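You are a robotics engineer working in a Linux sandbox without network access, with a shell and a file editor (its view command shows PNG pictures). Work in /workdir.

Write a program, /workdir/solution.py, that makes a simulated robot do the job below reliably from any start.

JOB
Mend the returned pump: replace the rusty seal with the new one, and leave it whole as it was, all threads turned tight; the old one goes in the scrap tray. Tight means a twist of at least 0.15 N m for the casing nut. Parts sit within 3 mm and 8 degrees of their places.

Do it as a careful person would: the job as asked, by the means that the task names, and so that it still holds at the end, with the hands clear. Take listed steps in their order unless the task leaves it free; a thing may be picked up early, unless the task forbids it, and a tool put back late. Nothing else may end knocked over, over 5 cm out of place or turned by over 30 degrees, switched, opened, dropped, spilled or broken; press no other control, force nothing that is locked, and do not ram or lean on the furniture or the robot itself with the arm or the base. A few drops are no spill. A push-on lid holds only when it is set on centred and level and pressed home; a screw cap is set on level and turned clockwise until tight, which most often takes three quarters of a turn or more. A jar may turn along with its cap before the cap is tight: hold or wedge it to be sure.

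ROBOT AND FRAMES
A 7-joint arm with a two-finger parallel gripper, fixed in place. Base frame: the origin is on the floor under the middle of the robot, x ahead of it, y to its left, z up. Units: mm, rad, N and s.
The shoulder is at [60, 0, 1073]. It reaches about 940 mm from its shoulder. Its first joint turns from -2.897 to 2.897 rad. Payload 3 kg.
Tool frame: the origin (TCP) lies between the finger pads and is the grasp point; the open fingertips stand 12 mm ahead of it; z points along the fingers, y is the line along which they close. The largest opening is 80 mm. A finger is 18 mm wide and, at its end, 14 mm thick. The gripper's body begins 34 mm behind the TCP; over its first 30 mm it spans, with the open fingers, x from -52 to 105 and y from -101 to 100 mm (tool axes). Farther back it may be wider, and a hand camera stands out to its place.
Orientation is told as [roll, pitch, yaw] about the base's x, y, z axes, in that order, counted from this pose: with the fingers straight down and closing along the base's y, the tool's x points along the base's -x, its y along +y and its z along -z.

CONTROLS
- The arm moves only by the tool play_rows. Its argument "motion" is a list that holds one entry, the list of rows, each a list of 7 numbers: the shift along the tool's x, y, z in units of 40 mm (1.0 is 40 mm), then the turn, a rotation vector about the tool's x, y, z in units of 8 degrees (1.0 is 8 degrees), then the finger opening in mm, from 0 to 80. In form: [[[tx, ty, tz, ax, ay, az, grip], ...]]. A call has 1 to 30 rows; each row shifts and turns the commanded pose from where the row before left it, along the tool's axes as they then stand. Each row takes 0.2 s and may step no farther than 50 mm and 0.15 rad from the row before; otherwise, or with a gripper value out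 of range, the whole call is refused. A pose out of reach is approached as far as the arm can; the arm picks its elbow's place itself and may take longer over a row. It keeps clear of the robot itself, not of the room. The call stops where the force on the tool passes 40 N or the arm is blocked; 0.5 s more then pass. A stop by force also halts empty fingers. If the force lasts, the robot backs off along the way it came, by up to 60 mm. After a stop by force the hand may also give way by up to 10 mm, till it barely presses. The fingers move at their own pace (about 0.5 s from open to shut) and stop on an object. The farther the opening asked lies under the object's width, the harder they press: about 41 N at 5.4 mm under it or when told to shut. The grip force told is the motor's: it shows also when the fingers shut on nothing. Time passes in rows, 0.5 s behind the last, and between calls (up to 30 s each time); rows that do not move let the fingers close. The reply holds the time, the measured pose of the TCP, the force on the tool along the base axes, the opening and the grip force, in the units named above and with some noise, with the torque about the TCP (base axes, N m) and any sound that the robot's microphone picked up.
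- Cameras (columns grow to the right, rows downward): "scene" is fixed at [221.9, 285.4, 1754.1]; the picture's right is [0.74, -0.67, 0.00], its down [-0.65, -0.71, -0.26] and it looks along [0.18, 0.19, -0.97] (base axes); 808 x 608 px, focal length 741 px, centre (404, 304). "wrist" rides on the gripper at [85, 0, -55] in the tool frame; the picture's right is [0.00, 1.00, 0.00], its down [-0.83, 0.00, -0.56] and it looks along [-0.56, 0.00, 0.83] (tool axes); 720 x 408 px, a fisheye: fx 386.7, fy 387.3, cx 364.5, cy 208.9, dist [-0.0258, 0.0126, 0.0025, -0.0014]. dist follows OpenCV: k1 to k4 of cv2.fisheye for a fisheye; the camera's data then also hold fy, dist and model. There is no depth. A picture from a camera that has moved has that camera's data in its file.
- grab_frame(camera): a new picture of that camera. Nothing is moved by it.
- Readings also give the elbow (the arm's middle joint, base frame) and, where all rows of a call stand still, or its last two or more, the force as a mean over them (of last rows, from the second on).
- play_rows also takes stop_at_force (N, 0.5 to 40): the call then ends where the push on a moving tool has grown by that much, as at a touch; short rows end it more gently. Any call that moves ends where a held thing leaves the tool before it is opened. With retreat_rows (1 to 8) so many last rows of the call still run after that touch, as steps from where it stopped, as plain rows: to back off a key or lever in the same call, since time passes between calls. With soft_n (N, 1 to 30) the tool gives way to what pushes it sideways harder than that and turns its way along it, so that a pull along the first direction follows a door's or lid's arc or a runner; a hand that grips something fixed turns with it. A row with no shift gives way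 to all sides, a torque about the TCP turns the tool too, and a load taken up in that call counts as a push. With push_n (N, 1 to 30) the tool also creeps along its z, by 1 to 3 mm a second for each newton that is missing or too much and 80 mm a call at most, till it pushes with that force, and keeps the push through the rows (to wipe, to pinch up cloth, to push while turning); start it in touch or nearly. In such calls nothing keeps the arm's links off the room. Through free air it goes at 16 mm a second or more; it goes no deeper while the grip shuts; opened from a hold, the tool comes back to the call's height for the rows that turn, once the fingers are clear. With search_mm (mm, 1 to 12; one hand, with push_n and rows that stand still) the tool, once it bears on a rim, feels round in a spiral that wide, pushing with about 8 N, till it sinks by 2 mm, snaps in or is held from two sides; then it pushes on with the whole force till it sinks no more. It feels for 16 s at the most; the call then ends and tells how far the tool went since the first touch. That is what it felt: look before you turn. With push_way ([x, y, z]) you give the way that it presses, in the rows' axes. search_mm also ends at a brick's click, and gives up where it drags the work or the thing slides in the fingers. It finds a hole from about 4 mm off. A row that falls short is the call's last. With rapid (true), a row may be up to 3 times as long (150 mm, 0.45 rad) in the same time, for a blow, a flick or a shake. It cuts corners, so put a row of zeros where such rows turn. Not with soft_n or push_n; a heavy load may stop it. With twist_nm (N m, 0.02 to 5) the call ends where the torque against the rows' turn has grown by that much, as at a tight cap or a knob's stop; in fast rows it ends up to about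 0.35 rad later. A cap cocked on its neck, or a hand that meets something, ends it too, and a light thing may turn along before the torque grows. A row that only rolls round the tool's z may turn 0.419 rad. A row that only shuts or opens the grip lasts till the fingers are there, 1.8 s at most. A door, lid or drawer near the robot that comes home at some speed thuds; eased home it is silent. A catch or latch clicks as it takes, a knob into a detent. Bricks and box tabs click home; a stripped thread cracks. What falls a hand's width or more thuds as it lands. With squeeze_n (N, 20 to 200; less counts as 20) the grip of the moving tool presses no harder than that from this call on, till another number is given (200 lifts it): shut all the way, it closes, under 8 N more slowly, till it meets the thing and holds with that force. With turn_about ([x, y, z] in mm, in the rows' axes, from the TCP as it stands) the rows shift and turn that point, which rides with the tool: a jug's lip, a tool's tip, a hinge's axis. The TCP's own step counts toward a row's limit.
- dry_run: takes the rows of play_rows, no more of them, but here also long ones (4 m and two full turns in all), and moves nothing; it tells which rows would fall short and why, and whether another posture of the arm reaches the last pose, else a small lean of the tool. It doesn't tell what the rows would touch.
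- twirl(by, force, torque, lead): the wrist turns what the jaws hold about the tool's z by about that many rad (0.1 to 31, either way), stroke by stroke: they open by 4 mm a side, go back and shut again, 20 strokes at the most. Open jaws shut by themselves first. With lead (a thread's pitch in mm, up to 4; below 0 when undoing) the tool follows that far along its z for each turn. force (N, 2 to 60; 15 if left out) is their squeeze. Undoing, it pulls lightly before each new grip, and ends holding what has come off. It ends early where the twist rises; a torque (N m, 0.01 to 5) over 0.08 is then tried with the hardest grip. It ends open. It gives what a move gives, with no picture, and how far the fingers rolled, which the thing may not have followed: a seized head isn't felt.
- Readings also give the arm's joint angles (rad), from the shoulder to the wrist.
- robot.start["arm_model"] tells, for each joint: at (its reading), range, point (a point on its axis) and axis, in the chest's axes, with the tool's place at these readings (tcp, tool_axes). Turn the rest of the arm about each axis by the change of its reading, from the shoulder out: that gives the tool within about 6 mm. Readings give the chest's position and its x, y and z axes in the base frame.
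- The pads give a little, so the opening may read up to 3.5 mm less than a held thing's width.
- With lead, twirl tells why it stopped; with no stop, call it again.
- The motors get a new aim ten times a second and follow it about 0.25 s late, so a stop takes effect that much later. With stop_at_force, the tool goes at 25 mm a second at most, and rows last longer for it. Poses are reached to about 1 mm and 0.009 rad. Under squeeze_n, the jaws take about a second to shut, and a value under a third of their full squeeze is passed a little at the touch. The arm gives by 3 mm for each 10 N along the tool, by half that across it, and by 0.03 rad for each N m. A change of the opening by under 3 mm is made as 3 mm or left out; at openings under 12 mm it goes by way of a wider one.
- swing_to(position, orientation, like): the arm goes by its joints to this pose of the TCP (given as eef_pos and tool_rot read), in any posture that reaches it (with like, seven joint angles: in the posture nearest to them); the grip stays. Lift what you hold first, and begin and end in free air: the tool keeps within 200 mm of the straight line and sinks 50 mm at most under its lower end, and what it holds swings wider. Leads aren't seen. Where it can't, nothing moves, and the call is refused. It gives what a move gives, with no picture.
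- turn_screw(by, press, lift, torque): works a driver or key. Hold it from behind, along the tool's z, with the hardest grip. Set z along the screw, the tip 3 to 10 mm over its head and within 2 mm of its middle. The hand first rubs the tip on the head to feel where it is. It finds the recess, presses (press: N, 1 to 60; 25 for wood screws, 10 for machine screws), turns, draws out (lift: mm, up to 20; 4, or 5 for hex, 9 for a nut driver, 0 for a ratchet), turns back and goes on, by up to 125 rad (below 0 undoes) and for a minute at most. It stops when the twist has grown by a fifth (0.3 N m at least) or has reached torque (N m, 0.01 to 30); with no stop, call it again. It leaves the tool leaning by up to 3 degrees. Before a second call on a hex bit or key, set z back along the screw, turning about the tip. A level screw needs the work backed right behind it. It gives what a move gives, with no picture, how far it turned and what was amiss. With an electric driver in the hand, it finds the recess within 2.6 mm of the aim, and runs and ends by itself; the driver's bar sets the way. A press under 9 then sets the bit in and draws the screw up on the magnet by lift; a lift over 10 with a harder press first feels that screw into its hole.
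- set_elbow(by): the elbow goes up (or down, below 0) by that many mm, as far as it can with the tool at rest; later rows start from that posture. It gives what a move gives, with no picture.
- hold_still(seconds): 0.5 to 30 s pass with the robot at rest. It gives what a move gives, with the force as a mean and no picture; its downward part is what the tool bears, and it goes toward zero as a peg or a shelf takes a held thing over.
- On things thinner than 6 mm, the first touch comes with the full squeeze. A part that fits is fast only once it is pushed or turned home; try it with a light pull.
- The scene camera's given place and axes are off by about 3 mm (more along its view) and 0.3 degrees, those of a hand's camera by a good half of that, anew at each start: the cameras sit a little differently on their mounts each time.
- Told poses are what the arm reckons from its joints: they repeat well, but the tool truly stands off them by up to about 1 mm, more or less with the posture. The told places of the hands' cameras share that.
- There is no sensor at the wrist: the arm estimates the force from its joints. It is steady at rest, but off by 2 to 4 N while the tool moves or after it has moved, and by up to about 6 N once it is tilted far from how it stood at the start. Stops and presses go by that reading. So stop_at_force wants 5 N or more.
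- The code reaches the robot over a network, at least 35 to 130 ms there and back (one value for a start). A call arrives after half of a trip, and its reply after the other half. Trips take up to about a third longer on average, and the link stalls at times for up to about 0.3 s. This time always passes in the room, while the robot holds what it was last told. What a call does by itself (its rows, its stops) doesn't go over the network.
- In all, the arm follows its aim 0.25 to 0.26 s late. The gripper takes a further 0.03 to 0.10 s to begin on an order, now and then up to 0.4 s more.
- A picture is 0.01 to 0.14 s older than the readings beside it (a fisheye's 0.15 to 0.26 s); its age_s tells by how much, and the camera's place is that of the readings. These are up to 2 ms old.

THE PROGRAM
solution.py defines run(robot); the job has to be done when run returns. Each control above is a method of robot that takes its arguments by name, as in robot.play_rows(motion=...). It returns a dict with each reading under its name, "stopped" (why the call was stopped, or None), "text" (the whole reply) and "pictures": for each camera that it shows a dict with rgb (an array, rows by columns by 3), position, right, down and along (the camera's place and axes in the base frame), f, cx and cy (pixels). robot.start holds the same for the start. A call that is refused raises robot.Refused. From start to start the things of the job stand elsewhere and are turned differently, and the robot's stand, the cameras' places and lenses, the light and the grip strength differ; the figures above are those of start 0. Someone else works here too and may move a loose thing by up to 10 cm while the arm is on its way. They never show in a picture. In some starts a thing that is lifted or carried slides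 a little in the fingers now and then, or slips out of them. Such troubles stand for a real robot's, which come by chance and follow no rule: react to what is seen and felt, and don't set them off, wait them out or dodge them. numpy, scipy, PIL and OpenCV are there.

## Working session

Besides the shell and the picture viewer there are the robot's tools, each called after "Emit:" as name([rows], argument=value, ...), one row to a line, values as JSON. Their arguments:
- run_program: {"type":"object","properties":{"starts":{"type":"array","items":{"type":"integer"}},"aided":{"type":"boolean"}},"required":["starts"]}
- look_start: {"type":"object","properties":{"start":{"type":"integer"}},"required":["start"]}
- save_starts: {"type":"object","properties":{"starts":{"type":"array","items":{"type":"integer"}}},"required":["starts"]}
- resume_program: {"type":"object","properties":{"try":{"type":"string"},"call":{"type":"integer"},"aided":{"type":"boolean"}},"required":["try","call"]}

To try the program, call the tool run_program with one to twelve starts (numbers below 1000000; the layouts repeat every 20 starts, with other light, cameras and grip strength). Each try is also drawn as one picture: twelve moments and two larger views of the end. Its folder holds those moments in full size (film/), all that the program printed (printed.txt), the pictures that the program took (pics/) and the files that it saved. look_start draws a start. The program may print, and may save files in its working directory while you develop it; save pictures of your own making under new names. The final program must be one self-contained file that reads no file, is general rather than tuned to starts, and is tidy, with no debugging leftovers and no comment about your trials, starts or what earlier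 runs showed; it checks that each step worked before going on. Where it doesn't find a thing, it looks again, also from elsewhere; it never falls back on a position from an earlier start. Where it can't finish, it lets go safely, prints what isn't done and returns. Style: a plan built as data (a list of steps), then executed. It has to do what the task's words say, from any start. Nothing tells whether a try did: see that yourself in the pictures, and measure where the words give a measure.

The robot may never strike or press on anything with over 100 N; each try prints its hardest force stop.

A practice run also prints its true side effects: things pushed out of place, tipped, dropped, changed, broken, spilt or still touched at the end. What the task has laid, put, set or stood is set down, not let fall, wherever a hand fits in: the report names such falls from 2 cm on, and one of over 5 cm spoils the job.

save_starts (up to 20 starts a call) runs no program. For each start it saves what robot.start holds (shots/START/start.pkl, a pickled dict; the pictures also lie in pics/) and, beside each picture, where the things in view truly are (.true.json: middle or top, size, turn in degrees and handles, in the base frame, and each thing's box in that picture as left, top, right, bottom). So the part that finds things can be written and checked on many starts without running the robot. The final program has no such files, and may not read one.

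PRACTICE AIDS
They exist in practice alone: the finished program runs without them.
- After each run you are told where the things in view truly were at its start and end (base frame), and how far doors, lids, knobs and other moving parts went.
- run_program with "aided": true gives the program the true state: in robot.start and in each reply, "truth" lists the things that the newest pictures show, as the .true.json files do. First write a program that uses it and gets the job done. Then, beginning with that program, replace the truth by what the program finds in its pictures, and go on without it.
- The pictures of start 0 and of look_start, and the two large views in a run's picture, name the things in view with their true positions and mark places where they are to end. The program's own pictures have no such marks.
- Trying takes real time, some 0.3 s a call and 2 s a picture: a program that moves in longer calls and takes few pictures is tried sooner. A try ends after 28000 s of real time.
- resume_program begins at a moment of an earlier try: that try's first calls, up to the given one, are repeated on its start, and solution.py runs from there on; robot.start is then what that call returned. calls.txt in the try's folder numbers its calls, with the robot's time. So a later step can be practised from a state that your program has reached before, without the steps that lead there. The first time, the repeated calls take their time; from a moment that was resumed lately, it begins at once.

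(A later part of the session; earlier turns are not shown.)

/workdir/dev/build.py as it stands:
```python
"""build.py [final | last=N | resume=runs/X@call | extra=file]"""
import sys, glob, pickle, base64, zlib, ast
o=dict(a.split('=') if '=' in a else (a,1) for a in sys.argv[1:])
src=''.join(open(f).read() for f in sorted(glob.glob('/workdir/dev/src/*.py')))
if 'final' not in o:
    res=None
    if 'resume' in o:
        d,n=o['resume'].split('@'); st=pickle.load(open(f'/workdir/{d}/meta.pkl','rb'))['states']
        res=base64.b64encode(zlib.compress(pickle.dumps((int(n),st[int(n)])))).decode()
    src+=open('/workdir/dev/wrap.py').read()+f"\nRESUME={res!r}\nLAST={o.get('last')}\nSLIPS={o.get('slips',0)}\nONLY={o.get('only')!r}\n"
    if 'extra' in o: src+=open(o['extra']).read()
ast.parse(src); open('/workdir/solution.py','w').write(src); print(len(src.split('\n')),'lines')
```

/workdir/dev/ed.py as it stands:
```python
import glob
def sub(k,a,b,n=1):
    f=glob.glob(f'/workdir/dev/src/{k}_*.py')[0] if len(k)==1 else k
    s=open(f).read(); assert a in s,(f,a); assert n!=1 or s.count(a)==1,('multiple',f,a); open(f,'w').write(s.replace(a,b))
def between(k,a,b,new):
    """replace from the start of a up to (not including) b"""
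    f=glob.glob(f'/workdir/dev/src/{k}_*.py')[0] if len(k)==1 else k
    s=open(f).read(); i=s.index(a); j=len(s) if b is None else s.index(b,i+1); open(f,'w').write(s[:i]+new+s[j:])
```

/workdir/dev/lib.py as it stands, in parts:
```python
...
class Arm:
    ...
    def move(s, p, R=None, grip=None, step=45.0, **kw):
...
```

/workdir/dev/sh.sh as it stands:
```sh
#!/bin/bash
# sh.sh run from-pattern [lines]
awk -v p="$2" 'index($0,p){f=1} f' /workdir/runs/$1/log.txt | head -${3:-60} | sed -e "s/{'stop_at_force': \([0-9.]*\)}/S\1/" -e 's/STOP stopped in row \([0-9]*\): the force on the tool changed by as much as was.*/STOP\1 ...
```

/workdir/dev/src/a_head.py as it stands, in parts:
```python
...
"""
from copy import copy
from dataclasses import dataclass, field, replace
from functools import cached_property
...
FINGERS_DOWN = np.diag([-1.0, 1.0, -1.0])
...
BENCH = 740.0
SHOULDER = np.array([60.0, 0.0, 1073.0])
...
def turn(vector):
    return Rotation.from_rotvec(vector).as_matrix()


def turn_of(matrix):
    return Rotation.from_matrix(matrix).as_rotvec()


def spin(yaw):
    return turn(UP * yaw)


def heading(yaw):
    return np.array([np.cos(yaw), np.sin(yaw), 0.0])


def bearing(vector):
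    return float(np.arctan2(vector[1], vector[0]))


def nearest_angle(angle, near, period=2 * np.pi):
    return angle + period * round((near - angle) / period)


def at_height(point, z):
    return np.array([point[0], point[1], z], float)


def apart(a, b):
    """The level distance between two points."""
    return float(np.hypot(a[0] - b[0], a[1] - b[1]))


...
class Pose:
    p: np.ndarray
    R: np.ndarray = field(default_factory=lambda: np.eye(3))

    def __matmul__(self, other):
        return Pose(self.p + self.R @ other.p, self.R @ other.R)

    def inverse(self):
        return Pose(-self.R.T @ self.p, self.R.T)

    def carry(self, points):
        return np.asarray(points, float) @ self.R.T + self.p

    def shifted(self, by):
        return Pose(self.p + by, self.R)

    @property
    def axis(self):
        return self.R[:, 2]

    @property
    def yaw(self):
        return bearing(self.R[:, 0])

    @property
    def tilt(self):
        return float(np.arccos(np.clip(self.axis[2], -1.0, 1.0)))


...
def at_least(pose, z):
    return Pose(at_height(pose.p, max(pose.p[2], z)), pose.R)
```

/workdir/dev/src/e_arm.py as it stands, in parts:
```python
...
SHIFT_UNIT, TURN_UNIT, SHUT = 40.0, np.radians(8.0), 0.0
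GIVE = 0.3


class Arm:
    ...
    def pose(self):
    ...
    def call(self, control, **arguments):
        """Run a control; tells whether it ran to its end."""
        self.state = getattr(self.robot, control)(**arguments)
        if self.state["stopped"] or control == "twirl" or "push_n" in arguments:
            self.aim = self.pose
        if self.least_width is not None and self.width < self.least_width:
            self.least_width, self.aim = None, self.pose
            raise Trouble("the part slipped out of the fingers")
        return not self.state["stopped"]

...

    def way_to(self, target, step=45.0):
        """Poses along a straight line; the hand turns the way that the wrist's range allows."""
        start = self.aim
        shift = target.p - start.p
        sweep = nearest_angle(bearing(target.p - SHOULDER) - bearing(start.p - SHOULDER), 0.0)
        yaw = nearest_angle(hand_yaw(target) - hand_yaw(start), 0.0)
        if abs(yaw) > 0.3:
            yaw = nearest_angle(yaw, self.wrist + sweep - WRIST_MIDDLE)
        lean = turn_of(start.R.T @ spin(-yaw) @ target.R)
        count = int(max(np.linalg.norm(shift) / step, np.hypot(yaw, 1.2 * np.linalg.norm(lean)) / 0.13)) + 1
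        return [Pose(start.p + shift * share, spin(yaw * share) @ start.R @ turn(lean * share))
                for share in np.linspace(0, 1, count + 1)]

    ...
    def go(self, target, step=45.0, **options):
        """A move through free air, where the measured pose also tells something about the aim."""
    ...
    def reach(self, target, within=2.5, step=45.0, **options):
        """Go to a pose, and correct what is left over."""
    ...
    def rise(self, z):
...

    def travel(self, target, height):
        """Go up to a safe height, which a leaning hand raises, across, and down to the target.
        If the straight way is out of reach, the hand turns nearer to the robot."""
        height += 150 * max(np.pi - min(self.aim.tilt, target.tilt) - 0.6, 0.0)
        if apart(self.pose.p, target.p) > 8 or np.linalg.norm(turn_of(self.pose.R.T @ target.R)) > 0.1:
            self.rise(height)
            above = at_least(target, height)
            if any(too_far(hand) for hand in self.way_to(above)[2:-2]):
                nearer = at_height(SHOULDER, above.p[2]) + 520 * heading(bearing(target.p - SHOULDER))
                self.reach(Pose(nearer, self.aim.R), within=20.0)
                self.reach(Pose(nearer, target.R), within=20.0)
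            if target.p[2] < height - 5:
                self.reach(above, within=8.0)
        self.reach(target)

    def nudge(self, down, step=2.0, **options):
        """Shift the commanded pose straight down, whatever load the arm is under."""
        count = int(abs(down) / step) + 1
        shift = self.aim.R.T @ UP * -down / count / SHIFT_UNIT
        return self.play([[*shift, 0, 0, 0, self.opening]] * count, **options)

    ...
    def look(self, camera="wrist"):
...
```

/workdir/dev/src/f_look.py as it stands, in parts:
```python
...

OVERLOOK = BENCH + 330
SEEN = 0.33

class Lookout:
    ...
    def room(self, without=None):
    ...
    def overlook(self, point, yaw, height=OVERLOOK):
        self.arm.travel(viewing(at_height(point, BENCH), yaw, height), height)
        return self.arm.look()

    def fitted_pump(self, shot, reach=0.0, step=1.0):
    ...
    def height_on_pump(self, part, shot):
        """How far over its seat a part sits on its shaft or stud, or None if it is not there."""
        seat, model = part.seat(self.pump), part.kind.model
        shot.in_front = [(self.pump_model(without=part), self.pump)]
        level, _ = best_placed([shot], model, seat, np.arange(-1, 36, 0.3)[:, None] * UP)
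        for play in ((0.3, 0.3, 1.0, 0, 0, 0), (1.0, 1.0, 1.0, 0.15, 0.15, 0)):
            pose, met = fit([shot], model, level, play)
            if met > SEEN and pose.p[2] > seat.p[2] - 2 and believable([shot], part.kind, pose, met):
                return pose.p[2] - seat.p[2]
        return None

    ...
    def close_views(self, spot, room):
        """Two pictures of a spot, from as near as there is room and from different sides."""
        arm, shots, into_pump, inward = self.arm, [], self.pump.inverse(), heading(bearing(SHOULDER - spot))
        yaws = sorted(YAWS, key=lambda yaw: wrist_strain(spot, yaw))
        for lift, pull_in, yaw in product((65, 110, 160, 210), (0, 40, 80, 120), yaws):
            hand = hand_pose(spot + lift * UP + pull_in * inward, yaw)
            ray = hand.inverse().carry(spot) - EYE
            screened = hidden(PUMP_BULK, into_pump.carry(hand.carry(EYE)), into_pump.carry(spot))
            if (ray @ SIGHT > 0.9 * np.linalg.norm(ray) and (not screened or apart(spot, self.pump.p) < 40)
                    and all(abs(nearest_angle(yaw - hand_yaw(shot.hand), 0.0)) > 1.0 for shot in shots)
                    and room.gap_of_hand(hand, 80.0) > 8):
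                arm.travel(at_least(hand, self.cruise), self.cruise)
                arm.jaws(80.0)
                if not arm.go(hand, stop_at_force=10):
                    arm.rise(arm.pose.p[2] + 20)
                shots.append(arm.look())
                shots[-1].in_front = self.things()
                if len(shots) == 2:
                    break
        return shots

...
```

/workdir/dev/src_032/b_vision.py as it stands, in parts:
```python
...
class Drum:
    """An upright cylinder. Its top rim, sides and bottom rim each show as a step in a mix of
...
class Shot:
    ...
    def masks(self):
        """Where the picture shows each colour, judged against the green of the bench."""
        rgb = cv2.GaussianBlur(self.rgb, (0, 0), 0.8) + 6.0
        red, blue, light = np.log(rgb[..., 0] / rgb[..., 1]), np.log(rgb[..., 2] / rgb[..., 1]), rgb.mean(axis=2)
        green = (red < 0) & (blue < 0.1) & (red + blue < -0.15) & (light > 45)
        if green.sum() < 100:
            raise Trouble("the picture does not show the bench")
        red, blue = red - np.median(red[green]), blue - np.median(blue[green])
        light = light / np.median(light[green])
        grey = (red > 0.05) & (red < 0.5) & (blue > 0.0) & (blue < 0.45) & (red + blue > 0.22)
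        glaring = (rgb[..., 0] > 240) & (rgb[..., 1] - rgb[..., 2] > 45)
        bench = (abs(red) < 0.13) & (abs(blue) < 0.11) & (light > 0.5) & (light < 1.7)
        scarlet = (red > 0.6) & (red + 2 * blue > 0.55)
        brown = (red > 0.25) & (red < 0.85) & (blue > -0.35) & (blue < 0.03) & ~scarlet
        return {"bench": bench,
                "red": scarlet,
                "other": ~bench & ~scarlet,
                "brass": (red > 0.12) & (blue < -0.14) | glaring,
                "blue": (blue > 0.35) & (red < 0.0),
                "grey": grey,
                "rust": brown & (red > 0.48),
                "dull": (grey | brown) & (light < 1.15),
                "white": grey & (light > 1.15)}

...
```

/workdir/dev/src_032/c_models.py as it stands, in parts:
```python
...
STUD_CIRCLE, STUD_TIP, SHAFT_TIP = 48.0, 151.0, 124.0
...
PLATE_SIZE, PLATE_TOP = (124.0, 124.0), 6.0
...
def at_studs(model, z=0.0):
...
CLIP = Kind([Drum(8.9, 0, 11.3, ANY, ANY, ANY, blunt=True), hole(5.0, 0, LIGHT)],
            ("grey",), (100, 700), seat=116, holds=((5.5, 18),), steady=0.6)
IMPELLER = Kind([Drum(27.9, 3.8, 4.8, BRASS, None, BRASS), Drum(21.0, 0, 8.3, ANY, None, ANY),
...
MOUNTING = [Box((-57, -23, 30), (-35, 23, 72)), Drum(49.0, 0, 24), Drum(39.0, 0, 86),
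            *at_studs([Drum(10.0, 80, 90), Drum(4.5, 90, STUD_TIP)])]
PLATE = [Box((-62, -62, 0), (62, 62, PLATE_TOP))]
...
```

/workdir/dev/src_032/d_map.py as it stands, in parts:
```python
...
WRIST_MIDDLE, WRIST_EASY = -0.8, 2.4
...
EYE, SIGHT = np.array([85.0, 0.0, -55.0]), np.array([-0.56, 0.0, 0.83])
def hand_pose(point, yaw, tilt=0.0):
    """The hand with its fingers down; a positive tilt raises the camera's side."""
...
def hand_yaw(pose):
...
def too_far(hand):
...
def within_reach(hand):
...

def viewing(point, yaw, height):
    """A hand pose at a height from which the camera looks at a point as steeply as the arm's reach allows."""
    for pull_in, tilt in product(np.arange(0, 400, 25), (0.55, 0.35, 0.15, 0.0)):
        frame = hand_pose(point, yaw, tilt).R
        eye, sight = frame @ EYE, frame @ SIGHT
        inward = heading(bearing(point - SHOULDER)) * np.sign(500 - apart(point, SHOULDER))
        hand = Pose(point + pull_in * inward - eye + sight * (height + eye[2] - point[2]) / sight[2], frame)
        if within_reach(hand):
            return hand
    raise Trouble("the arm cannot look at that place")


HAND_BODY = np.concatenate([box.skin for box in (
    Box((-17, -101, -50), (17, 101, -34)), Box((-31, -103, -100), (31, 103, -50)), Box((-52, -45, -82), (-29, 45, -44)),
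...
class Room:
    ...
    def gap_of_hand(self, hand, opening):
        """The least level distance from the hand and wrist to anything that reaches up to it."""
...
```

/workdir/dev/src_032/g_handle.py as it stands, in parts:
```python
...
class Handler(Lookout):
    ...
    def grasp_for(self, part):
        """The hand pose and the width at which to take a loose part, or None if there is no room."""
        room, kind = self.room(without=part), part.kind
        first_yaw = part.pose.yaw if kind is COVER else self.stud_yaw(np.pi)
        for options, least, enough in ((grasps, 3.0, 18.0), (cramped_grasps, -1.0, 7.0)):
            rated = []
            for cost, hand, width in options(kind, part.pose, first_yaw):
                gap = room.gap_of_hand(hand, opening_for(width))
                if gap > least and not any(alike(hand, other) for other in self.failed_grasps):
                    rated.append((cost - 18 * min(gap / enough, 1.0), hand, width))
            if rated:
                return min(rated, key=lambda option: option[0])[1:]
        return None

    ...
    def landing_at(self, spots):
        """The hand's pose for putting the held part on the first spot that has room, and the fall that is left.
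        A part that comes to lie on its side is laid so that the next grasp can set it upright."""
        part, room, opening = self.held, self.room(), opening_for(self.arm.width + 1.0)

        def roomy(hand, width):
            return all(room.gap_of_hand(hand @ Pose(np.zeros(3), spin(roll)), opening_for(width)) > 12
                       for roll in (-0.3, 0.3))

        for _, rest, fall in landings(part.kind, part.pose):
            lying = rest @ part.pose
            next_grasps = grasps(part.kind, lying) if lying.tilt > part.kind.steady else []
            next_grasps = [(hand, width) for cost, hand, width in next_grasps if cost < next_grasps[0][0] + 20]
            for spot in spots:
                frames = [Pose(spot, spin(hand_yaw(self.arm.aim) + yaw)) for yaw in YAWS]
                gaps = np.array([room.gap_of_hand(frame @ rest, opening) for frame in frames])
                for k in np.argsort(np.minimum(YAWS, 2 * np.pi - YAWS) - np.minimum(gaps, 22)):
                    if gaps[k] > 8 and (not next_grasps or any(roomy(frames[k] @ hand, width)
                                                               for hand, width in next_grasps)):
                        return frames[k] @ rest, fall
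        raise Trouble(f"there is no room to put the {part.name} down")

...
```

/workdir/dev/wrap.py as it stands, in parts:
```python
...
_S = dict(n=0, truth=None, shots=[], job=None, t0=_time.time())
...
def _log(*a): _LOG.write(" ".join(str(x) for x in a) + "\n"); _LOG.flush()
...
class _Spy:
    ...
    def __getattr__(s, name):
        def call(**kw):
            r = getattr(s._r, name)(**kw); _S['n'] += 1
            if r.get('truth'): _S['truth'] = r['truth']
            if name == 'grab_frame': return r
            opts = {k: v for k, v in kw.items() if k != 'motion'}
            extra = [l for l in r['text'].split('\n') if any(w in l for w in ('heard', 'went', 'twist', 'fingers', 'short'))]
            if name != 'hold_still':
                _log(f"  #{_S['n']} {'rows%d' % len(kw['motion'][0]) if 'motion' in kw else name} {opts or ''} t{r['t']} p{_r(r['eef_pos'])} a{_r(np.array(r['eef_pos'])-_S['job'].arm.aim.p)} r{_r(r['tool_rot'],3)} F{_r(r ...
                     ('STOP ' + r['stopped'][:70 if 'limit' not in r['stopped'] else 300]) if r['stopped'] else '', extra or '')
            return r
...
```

```bash
cd /workdir/dev && cat > p10.py <<'EOF'
from ed import *
sub('a','from copy import copy\n','from contextlib import suppress\nfrom copy import copy\n')
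sub('b','''                "white": grey''','''                "silver": grey & (light > 0.85),
                "white": grey''')
sub('c','''("grey",), (100, 700)''','''("silver",), (90, 700)''')
sub('c','''            *at_studs([Drum(10.0, 80, 90), Drum(4.5, 90, STUD_TIP)])]''','''            *at_studs([Drum(10.0, 80, 90), Drum(4.5, 90, STUD_TIP)]),
            *(Drum(4.5, 0, PLATE_TOP + 0.5, x=x, y=y) for x, y in product((-53.1, 53.1), repeat=2))]''')
between('d','def viewing(','HAND_BODY =','''def viewings(point, yaw, height):
    """Hand poses at a height from which the camera looks at a point, the steepest views first."""
    for pull_in, tilt in product(np.arange(0, 400, 25), (0.55, 0.35, 0.15, 0.0)):
        frame = hand_pose(point, yaw, tilt).R
        eye, sight = frame @ EYE, frame @ SIGHT
        inward = heading(bearing(point - SHOULDER)) * np.sign(500 - apart(point, SHOULDER))
        hand = Pose(point + pull_in * inward - eye + sight * (height + eye[2] - point[2]) / sight[2], frame)
        if within_reach(hand):
            yield hand


''')
sub('e','GIVE = 0.3\n','GIVE = 0.3\nOVERLOOK = BENCH + 330\n')
sub('f','OVERLOOK = BENCH + 330\n','')
sub('e','''control == "twirl" or''','''control in ("twirl", "swing_to") or''')
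between('e','    def way_to(','    def go(','''    def way(self, start, target, step=45.0):
        """Poses along a straight line; the hand turns the way that the wrist's range allows."""
        shift = target.p - start.p
        sweep = nearest_angle(bearing(target.p - SHOULDER) - bearing(self.aim.p - SHOULDER), 0.0)
        yaw = nearest_angle(hand_yaw(target) - hand_yaw(start), 0.0)
        if abs(yaw) > 0.3:
            yaw = nearest_angle(yaw, self.wrist + sweep - WRIST_MIDDLE)
        lean = turn_of(start.R.T @ spin(-yaw) @ target.R)
        count = int(max(np.linalg.norm(shift) / step, np.hypot(yaw, 1.2 * np.linalg.norm(lean)) / 0.13)) + 1
        return [Pose(start.p + shift * share, spin(yaw * share) @ start.R @ turn(lean * share))
                for share in np.arange(1, count + 1) / count]

    def rows_along(self, poses):
        moves = [before.inverse() @ after for before, after in zip([self.aim, *poses], poses)]
        return [[*(move.p / SHIFT_UNIT), *(turn_of(move.R) / TURN_UNIT), self.opening] for move in moves]

    def rows_to(self, target, step=45.0):
        return self.rows_along(self.way(self.aim, target, step))

''')
between('e','    def travel(','    def nudge(','''    def is_over(self, target):
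        return apart(self.pose.p, target.p) < 8 and np.linalg.norm(turn_of(self.pose.R.T @ target.R)) < 0.1

    def route(self, target, height):
        """The stops on the way up to a safe height, which a leaning hand raises, across, and down to the target,
        each with how nearly it has to be met. If the straight way is out of reach, the hand turns nearer to the robot.
        """
        stops = []
        if not self.is_over(target):
            height += 150 * max(np.pi - min(self.aim.tilt, target.tilt) - 0.6, 0.0)
            risen, above = at_least(self.aim, height), at_least(target, height)
            if self.pose.p[2] < height - 5:
                stops.append((risen, 20.0))
            if any(too_far(hand) for hand in self.way(risen, above)[1:-2]):
                nearer = at_height(SHOULDER, above.p[2]) + 520 * heading(bearing(target.p - SHOULDER))
                stops += [(Pose(nearer, risen.R), 20.0), (Pose(nearer, above.R), 20.0)]
            if target.p[2] < height - 5:
                stops.append((above, 8.0))
        return [*stops, (target, 2.5)]

    def can_travel(self, target, height):
        poses = [self.aim]
        for stop, _ in self.route(target, height):
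            poses += [*self.way(poses[-1], stop)[3:-1:4], stop]
        rows = np.array(self.rows_along(poses[1:])[:30], float)
        return "would fall short" not in self.robot.dry_run(motion=[rows.tolist()])["text"]

    def travel(self, target, height):
        if self.wound and not self.is_over(target):
            self.unwind(target)
        for stop, within in self.route(target, height):
            self.reach(stop, within)

    def unwind(self, target):
        """High over the bench, swing to a plain posture that faces the target."""
        ahead = bearing(target.p - SHOULDER)
        self.rise(OVERLOOK)
        with suppress(self.robot.Refused):
            self.call("swing_to", position=(at_height(SHOULDER, OVERLOOK) + 550 * heading(ahead)).tolist(),
                      orientation=Rotation.from_matrix(target.R @ FINGERS_DOWN).as_euler("xyz").tolist(),
                      like=[ahead, 0.2, 0.0, 1.8, 0.0, 1.5, nearest_angle(ahead - hand_yaw(target), WRIST_MIDDLE)])

''')
sub('e','''    @property
    def width(self):''','''    @property
    def wound(self):
        """Whether the upper arm has twisted so far that its joints may soon be at their ends."""
        first, _, third = self.state["joint angles"][:3]
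        twist = max(abs(first - bearing(self.pose.p - SHOULDER)), abs(third))
        return twist > (1.3 if self.least_width is None else 1.9)

    @property
    def width(self):''')
sub('f','''        self.arm.travel(viewing(at_height(point, BENCH), yaw, height), height)
        return self.arm.look()
''','''        for hand in viewings(at_height(point, BENCH), yaw, height):
            if self.arm.can_travel(hand, height):
                self.arm.travel(hand, height)
                break
        return self.arm.look()
''')
sub('f','if met > SEEN and pose.p[2] > seat','if pose.p[2] > seat')
sub('f','and room.gap_of_hand(hand, 80.0) > 8):','and room.gap_of_hand(hand, 80.0) > 8 and arm.can_travel(hand, self.cruise)):')
sub('g','''            if rated:
                return min(rated, key=lambda option: option[0])[1:]
''','''            for _, hand, width in sorted(rated, key=lambda option: option[0]):
                if self.arm.can_travel(hand, self.cruise):
                    return hand, width
''')
sub('g','''                    if gaps[k] > 8 and (not next_grasps or any(roomy(frames[k] @ hand, width)
                                                               for hand, width in next_grasps)):
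''','''                    if (gaps[k] > 8
                            and (not next_grasps or any(roomy(frames[k] @ hand, width) for hand, width in next_grasps))
                            and self.arm.can_travel(frames[k] @ rest, self.cruise)):
''')
sub('wrap.py','''            if name == 'grab_frame': return r
''','''            if name == 'grab_frame': return r
            if name == 'dry_run':
                if 'short' in r['text']: _log(f"  #{_S['n']} DRY rows{len(kw['motion'][0])} {_tb.extract_stack()[-3].name} {r['text'][:200]}")
                return r
''')
sub('wrap.py','''opts = {k: v for k, v in kw.items() if k != 'motion'}''','''opts = {k: v for k, v in kw.items() if k not in ('motion', 'position', 'orientation', 'like')}''')
sub('wrap.py','''            r = getattr(s._r, name)(**kw); _S['n'] += 1
''','''            _S['n'] += 1
            try: r = getattr(s._r, name)(**kw)
            except s.Refused as e: _log(f"  #{_S['n']} REFUSED {name} {e}"); raise
''')
EOF
python3 p10.py && python3 build.py slips=0.3; cat drops.py | head -40; head -5 ../runs/033_start43/calls.txt; tail -5 ../runs/033_start43/calls.txt | cut -c1-200
```

```text
1812 lines
import sys,glob,re
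for f in sorted(glob.glob(f'/workdir/runs/{sys.argv[1]}*/log.txt')):
    L=open(f).read().split('\n'); print('==',f.split('/')[-2])
    for i,l in enumerate(L):
        if 'slipped' in l:
            inj=[x for x in L[max(0,i-5):i] if x.startswith('INJECT')]
            n=0
            for m in L[i+1:]:
                if m.startswith(' <identify'): n+=1
                if m.startswith(' <find') or m.startswith('STEP'): break
            m=re.sub(r' returned pump:\S*','',m); m=re.sub(r'(casing nut|casing cover|impeller clip|vaned impeller|new seal|rusty seal):','',m)
            call=[x for x in L[:i] if x.startswith('  #')][-1].split()[0]
            print(call,l[6:].split(':')[0],inj[0].split(' at ')[1] if inj else 'REAL',f'n{n}',m[6:135])
1 0.8 s play_rows
2 3.0 s play_rows
3 4.1 s hold_still
4 4.1 s grab_frame
5 6.9 s play_rows
842 1127.1 s dry_run
843 1127.4 s dry_run
844 1127.5 s dry_run
845 1127.5 s dry_run
846 1127.6 s dry_run
```

```bash
cd /workdir/dev && python3 - <<'EOF'
from ed import *
sub('e','''        return "would fall short" not in self.robot.dry_run(motion=[rows.tolist()])["text"]
''','''        verdict = self.robot.dry_run(motion=[rows.tolist()])["text"]
        return "would fall short" not in verdict or self.wound and "another posture of the arm reaches" in verdict
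''')
EOF
python3 build.py slips=0.3
```

```text
1813 lines
```

Emit:
run_program(starts=[63,71,61,70], aided=true)

```text
start 63: the program ran to its end; ended at 1376 s after 802 calls; force stops 0; side effects: none; picture: runs/034_start63/film.png
truly, at the start (base frame, mm): new seal middle [326.0, 398.0, 747.0], turned 131.0 degrees; casing cover middle [461.0, 404.0, 862.0], turned -45.0 degrees; casing nut middle [486.0, 430.0, 883.0], turned -45.0 degrees; casing nut middle [406.0, 409.0, 883.0], turned -45.0 degrees; casing nut middle [465.0, 350.0, 883.0], turned -45.0 degrees; scrap top [672.0, 333.0, 744.0], turned -45.0 degrees; returned pump middle [452.0, 396.0, 818.0], turned -45.0 degrees
truly, at the end (base frame, mm): casing cover middle [462.0, 405.0, 862.0], turned -46.0 degrees; casing nut middle [488.0, 430.0, 883.0], turned 62.0 degrees; casing nut middle [407.0, 410.0, 883.0], turned -62.0 degrees; casing nut middle [465.0, 350.0, 883.0], turned -152.0 degrees; rusty seal middle [674.0, 331.0, 751.0], turned -91.0 degrees; scrap top [673.0, 332.0, 744.0], turned -46.0 degrees; returned pump middle [453.0, 397.0, 818.0], turned -46.0 degrees; scrap tray middle [673.0, 332.0, 754.0], turned -46.0 degrees; seal change leaflet middle [625.0, 721.0, 873.0], turned -37.0 degrees
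take_off impeller: the part slipped out of the fingers
screw_on nut 1: the part slipped out of the fingers
screw_on nut 1: the part slipped out of the fingers
screw_on nut 1: the part slipped out of the fingers
screw_on nut 1: the part slipped out of the fingers
screw_on nut 1: the part slipped out of the fingers
The pump has its new seal and is closed tight.

start 71: the program ran to its end; ended at 1465 s after 822 calls; force stops 0; side effects: none; picture: runs/034_start71/film.png
truly, at the start (base frame, mm): new seal middle [405.0, 229.0, 747.0], turned -159.0 degrees; casing cover middle [355.0, 369.0, 862.0], turned -45.0 degrees; casing nut middle [380.0, 395.0, 883.0], turned -45.0 degrees; casing nut middle [300.0, 373.0, 883.0], turned -45.0 degrees; casing nut middle [359.0, 314.0, 883.0], turned -45.0 degrees; scrap top [566.0, 297.0, 744.0], turned -45.0 degrees; returned pump middle [346.0, 361.0, 818.0], turned -45.0 degrees; scrap tray middle [566.0, 297.0, 754.0], turned -45.0 degrees
truly, at the end (base frame, mm): casing cover middle [355.0, 369.0, 862.0], turned -46.0 degrees; casing nut middle [381.0, 395.0, 883.0], turned -83.0 degrees; casing nut middle [301.0, 375.0, 883.0], turned 33.0 degrees; casing nut middle [358.0, 315.0, 883.0], turned -32.0 degrees; rusty seal middle [568.0, 294.0, 751.0], turned -90.0 degrees; scrap top [569.0, 294.0, 744.0], turned -48.0 degrees; returned pump middle [347.0, 361.0, 818.0], turned -46.0 degrees; seal change leaflet middle [394.0, 652.0, 873.0], turned -34.0 degrees; scrap tray middle [569.0, 294.0, 754.0], turned -48.0 degrees
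take_off clip: the part slipped out of the fingers
take_off impeller: the part slipped out of the fingers
screw_on nut 2: the part slipped out of the fingers
screw_on nut 3: the part slipped out of the fingers
The pump has its new seal and is closed tight.

start 61: the program ran to its end; ended at 1865 s after 1066 calls; force stops 0; side effects: none; picture: runs/034_start61/film.png
truly, at the start (base frame, mm): new seal middle [269.0, 499.0, 747.0], turned 99.0 degrees; casing cover middle [390.0, 404.0, 862.0], turned -45.0 degrees; casing nut middle [416.0, 430.0, 883.0], turned -45.0 degrees; casing nut middle [335.0, 409.0, 883.0], turned -45.0 degrees; casing nut middle [394.0, 350.0, 883.0], turned -45.0 degrees; scrap top [601.0, 333.0, 744.0], turned -45.0 degrees
truly, at the end (base frame, mm): casing cover middle [389.0, 405.0, 862.0], turned -44.0 degrees; casing nut middle [414.0, 431.0, 883.0], turned -123.0 degrees; casing nut middle [334.0, 408.0, 883.0], turned -78.0 degrees; casing nut middle [394.0, 350.0, 883.0], turned -148.0 degrees; rusty seal middle [601.0, 333.0, 751.0], turned -90.0 degrees; scrap top [601.0, 333.0, 744.0], turned -45.0 degrees; returned pump middle [381.0, 396.0, 818.0], turned -44.0 degrees; seal change leaflet middle [525.0, 672.0, 873.0], turned -50.0 degrees; scrap tray middle [601.0, 333.0, 754.0], turned -45.0 degrees
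take_off nut 1: the part slipped out of the fingers
take_off nut 2: the part slipped out of the fingers
take_off impeller: the part slipped out of the fingers
fit_on_shaft new seal: the part slipped out of the fingers
fit_on_shaft new seal: the part slipped out of the fingers
fit_cover cover: the part slipped out of the fingers
screw_on nut 1: the part slipped out of the fingers
screw_on nut 1: the part slipped out of the fingers
screw_on nut 1: the part slipped out of the fingers
screw_on nut 2: the part slipped out of the fingers
screw_on nut 2: the part slipped out of the fingers
screw_on nut 2: the part slipped out of the fingers
The pump has its new seal and is closed tight.

start 70: the program ran to its end; ended at 1769 s after 1076 calls; force stops 0; side effects: none; picture: runs/034_start70/film.png
truly, at the start (base frame, mm): new seal middle [441.0, 515.0, 747.0], turned -131.0 degrees; casing cover middle [567.0, 440.0, 862.0], turned -45.0 degrees; casing nut middle [592.0, 466.0, 883.0], turned -45.0 degrees; casing nut middle [512.0, 444.0, 883.0], turned -45.0 degrees; casing nut middle [571.0, 385.0, 883.0], turned -45.0 degrees; scrap top [778.0, 368.0, 744.0], turned -45.0 degrees; returned pump middle [558.0, 432.0, 818.0], turned -45.0 degrees
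truly, at the end (base frame, mm): casing cover middle [567.0, 440.0, 862.0], turned -46.0 degrees; casing nut middle [593.0, 466.0, 883.0], turned 171.0 degrees; casing nut middle [513.0, 446.0, 883.0], turned -72.0 degrees; casing nut middle [569.0, 363.0, 753.0], turned 65.0 degrees; rusty seal middle [770.0, 359.0, 751.0], turned -104.0 degrees; scrap top [778.0, 368.0, 744.0], turned -45.0 degrees; returned pump middle [559.0, 432.0, 818.0], turned -46.0 degrees; scrap tray middle [778.0, 368.0, 754.0], turned -45.0 degrees; seal change leaflet middle [634.0, 708.0, 873.0], turned -29.0 degrees
take_off nut 2: the part slipped out of the fingers
take_off nut 3: the part slipped out of the fingers
take_off impeller: the part slipped out of the fingers
take_off impeller: the part slipped out of the fingers
fit_on_shaft impeller: the part slipped out of the fingers
fit_on_shaft impeller: the part slipped out of the fingers
fit_on_shaft impeller: the hand touched something on its way down
fit_on_shaft impeller: the impeller has shifted in the fingers
fit_cover cover: the part slipped out of the fingers
fit_cover cover: the part slipped out of the fingers
screw_on nut 2: the part slipped out of the fingers
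screw_on nut 3: the part slipped out of the fingers
screw_on nut 3: there is no room for the hand at the nut 3
screw_on nut 3: there is no room for the hand at the nut 3
screw_on nut 3: there is no room for the hand at the nut 3
screw_on nut 3: there is no room for the hand at the nut 3
screw_on nut 3: there is no room for the hand at the nut 3
screw_on nut 3: there is no room for the hand at the nut 3
screw_on nut 3: there is no room for the hand at the nut 3
screw_on nut 3: there is no room for the hand at the nut 3
screw_on nut 3: there is no room for the hand at the nut 3
Not done: screw_on nut 3; withdraw
```

```bash
cd /workdir/dev; python3 drops.py 034 | cut -c1-170; grep -c swing_to ../runs/034*/log.txt; grep -h "DRY\|REFUSED" ../runs/034*/log.txt | cut -c1-200 | head -20;  grep -h "swing_to" ../runs/034_start63/log.txt | cut -c1-200 | head -20
```

```text
== 034_start61
#69 take_off nut 1 [24.0,69.0,199.0] n1  nut 1 loose [478.39,534.91,741.16] tilt0.0 | [479,534,747]/y128/t0 [335,409,883]/y-45/t0 [394,350,883]/y-45/t0
#116 take_off nut 2 [-107.0,11.0,199.0] n1  nut 2 loose [275.55,406.12,740.51] tilt0.0 | [479,534,747]/y128/t0 [276,406,747]/y29/t0 [394,350,883]/y-45/t0
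#222 take_off impeller [-38.0,12.0,199.0] n1  impeller loose [356.4,400.24,859.66] tilt117.5 | [352,401,856]/y-138/t117
#339 fit_on_shaft new seal [-72.0,65.0,199.0] n1  new seal loose [305.71,463.8,740.27] tilt0.0 | [306,463,747]/y74/t0
#411 fit_on_shaft new seal [-104.0,88.0,199.0] n1  new seal loose [268.78,491.41,740.52] tilt0.0 | [269,491,747]/y101/t0
#622 fit_cover cover [-153.0,247.0,123.0] n1  cover loose [228.54,643.51,740.89] tilt0.0 | [237,651,772]/y-44/t0
#696 screw_on nut 1 REAL n1  nut 1 loose [482.06,538.12,741.11] tilt0.0 | [482,538,747]/y148/t0 [276,406,747]/y29/t0 [441,255,747]/y97/t0
#727 screw_on nut 1 [73.0,144.0,199.0] n1  nut 1 loose [480.6,538.69,741.05] tilt0.0 | [481,538,747]/y149/t0 [276,406,747]/y29/t0 [441,255,747]/y97/t0
#766 screw_on nut 1 [-10.0,162.0,164.0] n1  nut 1 loose [378.98,557.11,741.26] tilt0.0 | [380,557,747]/y119/t0 [276,406,747]/y29/t0 [441,255,747]/y97/t0
#846 screw_on nut 2 [-107.0,10.0,80.0] n1  nut 2 loose [274.67,405.97,740.74] tilt0.0 | [414,431,883]/y-122/t0 [275,406,747]/y29/t0 [441,255,747]/y97/t0
#918 screw_on nut 2 REAL n1  nut 2 loose [231.39,408.94,740.54] tilt0.0 | [414,431,883]/y-122/t0 [232,408,747]/y37/t0 [441,255,747]/y97/t0
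#955 screw_on nut 2 [-146.0,12.0,199.0] n1  nut 2 loose [231.33,408.48,740.58] tilt0.0 | [414,431,883]/y-122/t0 [231,408,747]/y37/t0 [441,255,747]/y97/t0
== 034_start63
#193 take_off impeller REAL n1  impeller loose [599.09,218.38,740.2] tilt0.0 | [599,219,745]/y-51/t0
#457 screw_on nut 1 REAL n1  nut 1 loose [594.56,463.65,751.15] tilt90.3 | [601,460,751]/y-122/t90 [325,481,747]/y-89/t0 [513,256,747]/y104/t0
#495 screw_on nut 1 REAL n1  nut 1 loose [646.56,429.13,751.01] tilt91.5 | [652,424,751]/y-130/t90 [325,481,747]/y-89/t0 [513,256,747]/y104/t0
#531 screw_on nut 1 REAL n1  nut 1 loose [651.6,436.95,751.36] tilt90.6 | [657,433,751]/y56/t90 [325,481,747]/y-89/t0 [513,256,747]/y104/t0
#566 screw_on nut 1 [203.0,38.0,200.0] n1  nut 1 loose [652.11,440.45,751.14] tilt90.7 | [658,437,751]/y55/t90 [325,481,747]/y-89/t0 [513,256,747]/y104/t0
#638 screw_on nut 1 [105.0,98.0,200.0] n1  nut 1 loose [556.01,496.93,739.93] tilt0.0 | [556,497,747]/y104/t0 [325,481,747]/y-89/t0 [513,256,747]/y104/t0
== 034_start70
#100 take_off nut 2 [-80.0,11.0,200.0] n1  nut 2 loose [234.5,570.96,753.9] tilt179.3 | [656,317,747]/y115/t0 [235,571,747]/y-79/t180 [570,386,883]/y-45/t0
#146 take_off nut 3 [13.0,-46.0,200.0] n0  nut 3 pump [569.69,385.61,925.47] tilt0.5 | [656,317,747]/y115/t0 [235,571,747]/y-79/t180 [571,385,889]/y157/t0
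#228 take_off impeller [-0.0,-0.0,171.0] n0  impeller pump [558.52,431.64,916.57] tilt0.0 | [558,432,864]/y-44/t14
#246 take_off impeller REAL n1  impeller loose [357.52,501.38,739.92] tilt0.0 | [358,502,745]/y-42/t0
#380 fit_on_shaft impeller [-200.0,69.0,39.0] n1  impeller loose [356.79,501.33,739.93] tilt0.0 | [357,502,745]/y-42/t0
#410 fit_on_shaft impeller [0.0,0.0,181.0] n0  impeller pump [558.09,431.96,907.52] tilt0.1 | [558,433,864]/y-39/t15
#585 fit_cover cover REAL n1  cover loose [744.1,192.42,739.9] tilt0.0 | [752,200,772]/y-45/t0
#624 fit_cover cover [186.0,-240.0,123.0] n1  cover loose [744.04,191.63,739.95] tilt0.0 | [752,200,772]/y-45/t0
#792 screw_on nut 2 [-301.0,145.0,222.0] n1  nut 2 loose [232.63,623.33,753.46] tilt179.6 | [593,466,883]/y171/t0 [248,576,956]/y-152/t90 [569,280,747]/y-23/t0
#958 screw_on nut 3 [12.0,-66.0,200.0] n1  nut 3 loose [569.08,362.95,746.08] tilt0.0 | [593,466,883]/y171/t0 [513,446,883]/y-72/t0 [569,363,753]/y65/t0
== 034_start71
#173 take_off clip [-153.0,-2.0,163.0] n1  clip loose [200.5,364.3,740.71] tilt0.0 | [201,364,746]/y-15/t0
#208 take_off impeller [14.0,-36.0,200.0] n1  impeller loose [539.48,389.29,762.2] tilt149.2 | [541,387,757]/y-114/t148
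#601 screw_on nut 2 [-141.0,60.0,79.0] n1  nut 2 loose [205.89,421.2,740.37] tilt0.0 | [381,395,883]/y-83/t0 [206,421,747]/y-90/t0 [481,221,747]/y140/t0
#683 screw_on nut 3 [33.0,-63.0,199.0] n1  nut 3 loose [476.52,157.5,753.65] tilt179.2 | [381,395,883]/y-84/t0 [300,375,883]/y33/t0 [476,157,747]/y-154/t180
../runs/034_start61/log.txt:2
../runs/034_start63/log.txt:1
../runs/034_start70/log.txt:0
../runs/034_start71/log.txt:3
  #707 swing_to  t1153.8 p[325.8,481.9,1070.6] a[-127.6,85.4,0.7] r[0.0,0.002,-2.896] F[1.3,-0.3,0.1] m-0.27 w32.5/0.1 q[0.78,0.29,-2.32] e1388  
```

View /workdir/runs/034_start70/film.png

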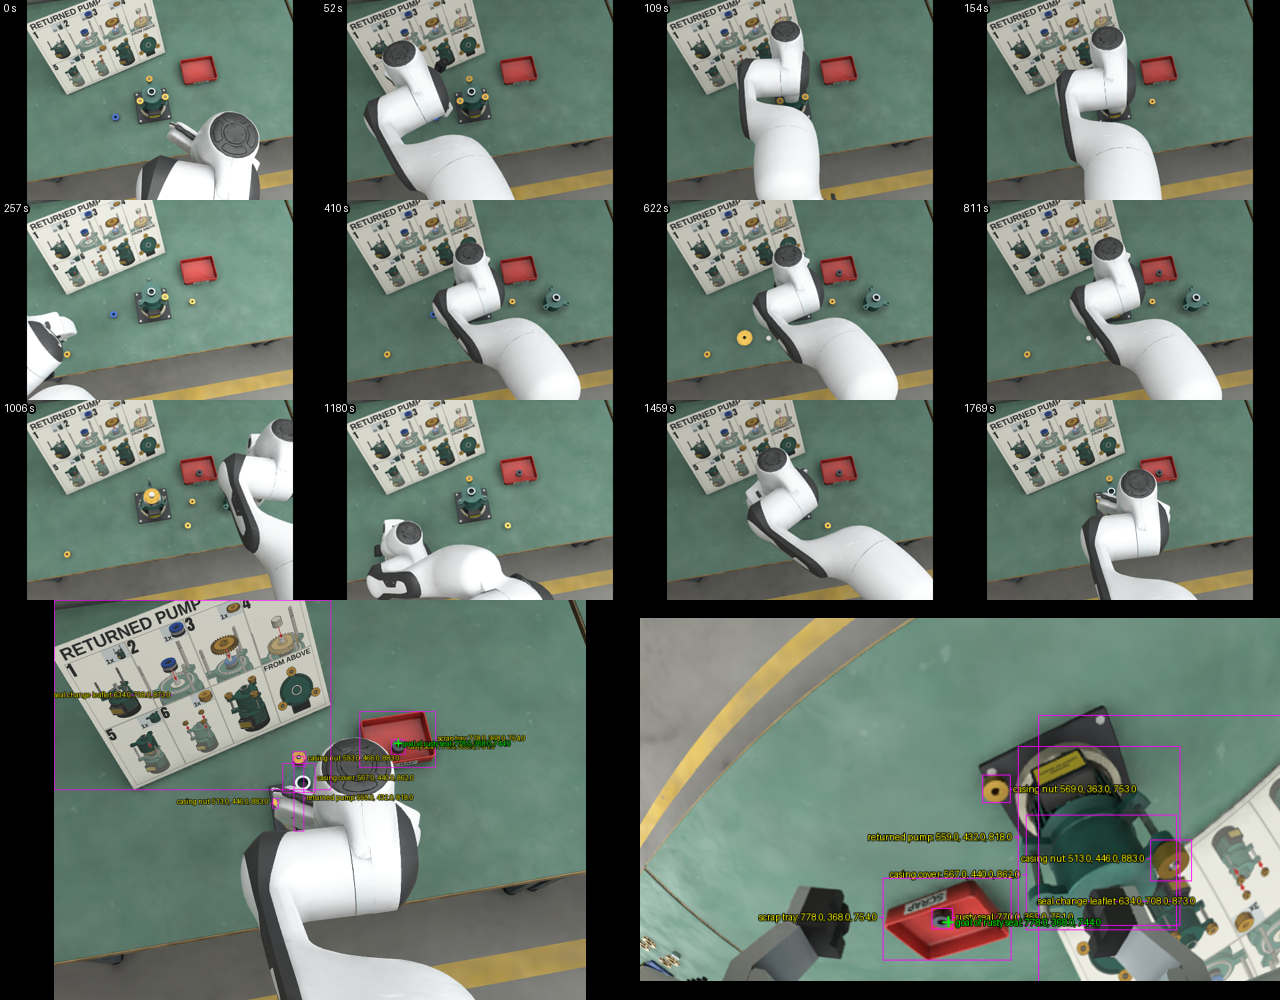

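```bash
cd /workdir/dev && ./sh.sh 034_start63 "#450 " 12 200; echo ...; ./sh.sh 034_start63 "#488 " 12 200; echo ...; ./sh.sh 034_start63 "#524 " 12 200; cat t26.py
```

```text
  #450 rows1  p[588.8,468.3,813.8] a[0.3,-0.3,-0.5] r[0.0,0.0,2.875] F[0.7,0.1,0.5] m-0.07 w33.9/0.0 e1208  
  #451 rows4 S10 p[589.0,468.6,776.2] a[0.5,0.0,-0.1] r[0.0,0.0,2.875] F[0.6,0.0,0.8] m-0.1 w33.9/0.1 e1186  
  #452 rows2 S10 p[588.6,468.4,761.2] a[0.1,-0.2,-0.1] r[0.0,0.0,2.875] F[0.6,-0.1,0.8] m-0.03 w33.9/0.1 e1177  
  #453 rows3 S10 p[588.8,467.9,754.7] a[0.3,-0.7,0.4] r[0.0,0.0,2.875] F[0.0,-0.4,1.1] m-0.21 w33.9/0.2 e1173  
  #454 rows1  p[588.7,467.9,754.5] a[0.1,-0.5,0.1] r[0.0,0.0,2.875] F[-0.1,-0.5,1.2] m-0.2 w20.6/33.1 e1173  
 <take nut 1 hand [-0.42,-0.6,14.23] tilt0.0 | casing nut:[588,468,747]/y168/t0 casing nut:[325,481,747]/y-89/t0 casing nut:[513,256,747]/y104/t0
  #455 rows3  p[588.5,468.1,779.1] a[-0.1,-0.3,-0.3] r[0.0,0.0,2.875] F[-1.0,-0.7,-2.2] m-0.08 w20.6/32.5 e1189  
  #456 rows4  p[588.8,468.2,939.8] a[0.3,-0.1,-0.2] r[0.002,-0.002,2.875] F[-0.6,0.1,-0.7] m-0.08 w20.6/0.7 e1264  
  #457 rows8  p[580.4,466.7,940.4] a[92.5,36.9,0.4] r[0.0,0.002,2.951] F[1.1,0.1,0.5] m0.11 w0.0/25.8 e1270 STOP stopped in row 1: the held thing left the tool; the commanded pose is  ['heard: thud']
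 <line_up nut 1 hand [-0.42,-0.6,14.23] tilt0.0 | casing nut:[601,460,751]/y-122/t90 casing nut:[325,481,747]/y-89/t0 casing nut:[513,256,747]/y104/t0
PRINT screw_on nut 1: the part slipped out of the fingers
  #458 rows1  p[580.3,466.8,952.6] a[-0.1,0.1,-0.0] r[0.0,0.0,2.951] F[-0.8,-0.3,0.0] m-0.09 w0.0/25.9 e1274  
...
  #488 rows4 S10 p[604.7,457.7,783.3] a[-0.1,-0.1,-0.7] r[-0.002,-0.353,2.581] F[0.9,0.1,0.7] m-0.18 w33.6/0.1 e1145  
  #489 rows2 S10 p[605.5,457.6,769.6] a[0.7,-0.2,0.6] r[-0.002,-0.353,2.581] F[0.5,-0.3,1.0] m-0.12 w33.6/0.1 e1136  
  #490 rows3 S10 p[605.2,457.5,761.9] a[0.4,-0.3,-0.1] r[-0.002,-0.353,2.581] F[0.6,0.5,1.4] m-0.08 w33.6/0.0 e1132  
  #491 rows1  p[605.2,457.5,762.0] a[0.2,-0.2,0.0] r[0.004,-0.344,2.58] F[0.3,0.4,0.7] m0.05 w20.6/32.2 e1133  
 <take nut 1 hand [-7.79,-0.12,14.46] tilt70.6 | casing nut:[601,460,751]/y-122/t90 casing nut:[325,481,747]/y-89/t0 casing nut:[513,256,747]/y104/t0
  #492 rows3  p[605.0,457.6,787.2] a[0.0,-0.1,0.2] r[0.004,-0.344,2.58] F[0.0,0.3,-2.0] m-0.12 w20.6/33.1 e1148  
  #494 rows5  p[604.6,457.9,985.3] a[-0.4,0.2,0.3] r[0.004,-0.346,2.58] F[1.2,0.0,-0.7] m-0.28 w22.0/0.1 e1232  
  #495 rows5  p[596.6,453.4,985.1] a[156.7,98.3,0.1] r[0.001,-0.344,2.58] F[1.4,1.2,-0.3] m0.08 w0.0/25.4 e1241 STOP stopped in row 1: the held thing left the tool; the commanded pose is  ['heard: thu
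PRINT screw_on nut 1: the part slipped out of the fingers
  #496 rows7  p[452.8,395.5,952.2] a[-0.3,-0.6,-0.4] r[-0.002,0.003,1.829] F[0.9,0.4,-0.2] m-0.02 w0.0/25.3 e1363  
  FIT height_on_pump pics[498] p[487.18,429.91,906.22] d[0.01,-0.0,-0.05] yaw44.82 tilt0.0 met0.03 
  FIT height_on_pump pics[498] p[487.18,429.85,906.19] d[0.01,-0.06,-0.08] yaw44.82 tilt0.8 met0.03 
...
  #524 rows3  p[651.7,423.7,939.9] a[-0.4,-0.5,-0.1] r[-0.001,-0.2,2.417] F[0.7,-0.5,-2.3] m-0.03 w34.3/0.0 e1210  
  #525 rows24  p[650.9,425.4,939.7] a[-0.0,0.5,-0.3] r[0.002,0.002,-0.687] F[-0.9,1.2,-1.1] m-0.05 w34.3/0.1 e1259  
  #526 rows3  p[650.9,425.2,819.2] a[-0.0,0.3,0.4] r[0.003,0.0,-0.682] F[-0.1,0.9,0.0] m-0.07 w34.3/0.0 e1208  
  #527 rows4 S10 p[650.6,425.1,780.7] a[-0.3,0.2,-0.1] r[0.001,0.0,-0.682] F[-0.6,-0.4,0.0] m0.09 w34.3/0.0 e1187  
  #528 rows2 S10 p[650.9,424.7,766.7] a[-0.0,-0.2,0.9] r[0.001,0.0,-0.682] F[-0.5,0.2,0.5] m0.05 w34.3/0.0 e1178  
  #529 rows3 S10 p[651.3,424.5,759.2] a[0.4,-0.4,0.4] r[0.002,0.0,-0.674] F[0.7,1.1,0.8] m-0.14 w34.3/0.0 e1172  
  #530 rows1  p[651.2,424.5,759.2] a[0.2,-0.3,0.3] r[0.002,0.0,-0.674] F[0.7,1.2,0.8] m-0.15 w20.6/33.2 e1172  
 <take nut 1 hand [6.47,0.16,8.27] tilt91.5 | casing nut:[652,424,751]/y-130/t90 casing nut:[325,481,747]/y-89/t0 casing nut:[513,256,747]/y104/t0
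  #531 rows3  p[650.7,424.6,784.0] a[-0.3,-0.2,0.1] r[0.002,0.0,-0.674] F[0.3,0.3,-1.6] m-0.17 w0.0/24.1 e1188 STOP stopped in row 3: the held thing left the tool; the commanded pose is  
PRINT screw_on nut 1: the part slipped out of the fingers
  #532 rows4  p[650.9,424.4,952.8] a[0.2,-0.2,0.1] r[0.002,0.0,-0.676] F[0.5,0.9,-0.5] m-0.13 w0.0/22.9 e1264  
  #534 rows3  p[650.5,424.8,1069.5] a[-0.3,0.3,-0.5] r[0.002,0.002,-0.674] F[-1.3,1.0,0.1] m-0.04 w0.0/23.4 e1284  
"""offline Monte Carlo: share of dropped poses with no grasp"""
from t21 import *
import sys,collections
def state_job(run,step):
    meta=pickle.load(open(f'/workdir/runs/{run}/meta.pkl','rb')); st=[v for v in meta['states'].values() if v['step']==step][0]
    j=S.Job(R); j.pump=S.Pose(*st['pump']); j.tray=S.Pose(*st['tray'])
    for k,(pl,po) in st['parts'].items(): j.parts[k].place={'bench':'loose','tray':'loose'}.get(pl,pl); j.parts[k].pose=po and S.Pose(*po)
    j.bench=S.BenchMap(st['bench'][0]); b=np.unpackbits(st['bench'][1]); k=int(len(b)**.5); j.bench.bare=np.pad(b.reshape(k,k),(len(j.bench.bare)-k)//2).astype(bool)
    return j
if __name__=='__main__':
  rng=np.random.default_rng(int(sys.argv[1])); D=collections.defaultdict(list)
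  for run in sys.argv[2].split(','):
    for step in (('take_off','nut 3'),('take_off','cover'),('take_off','clip'),('take_off','impeller'),('scrap','rusty seal')):
        j=state_job(run,step); p=j.parts[step[1]]; kind=p.kind; p.place='lost'; room=j.room(); j.room=lambda without=None:room
        for r in (62,70,80,95,120,170,240):
            for it in range(2):
                for tries in range(20):
                    tilt,roll=kind.rests[rng.integers(len(kind.rests))] if kind is not S.IMPELLER else (np.pi*rng.integers(2),0)
                    spot=j.floor_at(j.pump.p+(r+kind.radius-11)*S.heading(rng.uniform(0,6.28))); p.place='lost'
                    pose=kind.resting(S.spin(rng.uniform(0,6.28))@S.turn(tilt*S.Y)@S.spin(roll),spot)
                    pts=pose.carry(kind.core)
                    if (room.heights[j.bench.cells(pts)]<=spot[2]-j.level+0.5).all(): break
                else: continue
                p.place,p.pose='loose',pose; g=j.grasp_for(p); D[step[1],r].append(g is not None)
                if g is None and r>=95: print(run,step[1],r,np.round(pose.p),f'tilt{np.degrees(tilt):.0f} far{S.apart(pose.p,S.SHOULDER):.0f} tray{np.round(j.tray.inverse().carry(pose.p)[:2])}',flush=True)
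  for name in ('nut 3','cover','clip','impeller','rusty seal'): print(name,*(f'{r}:{sum(v)}/{len(v)}' for (n,r),v in sorted(D.items()) if n==name))
```

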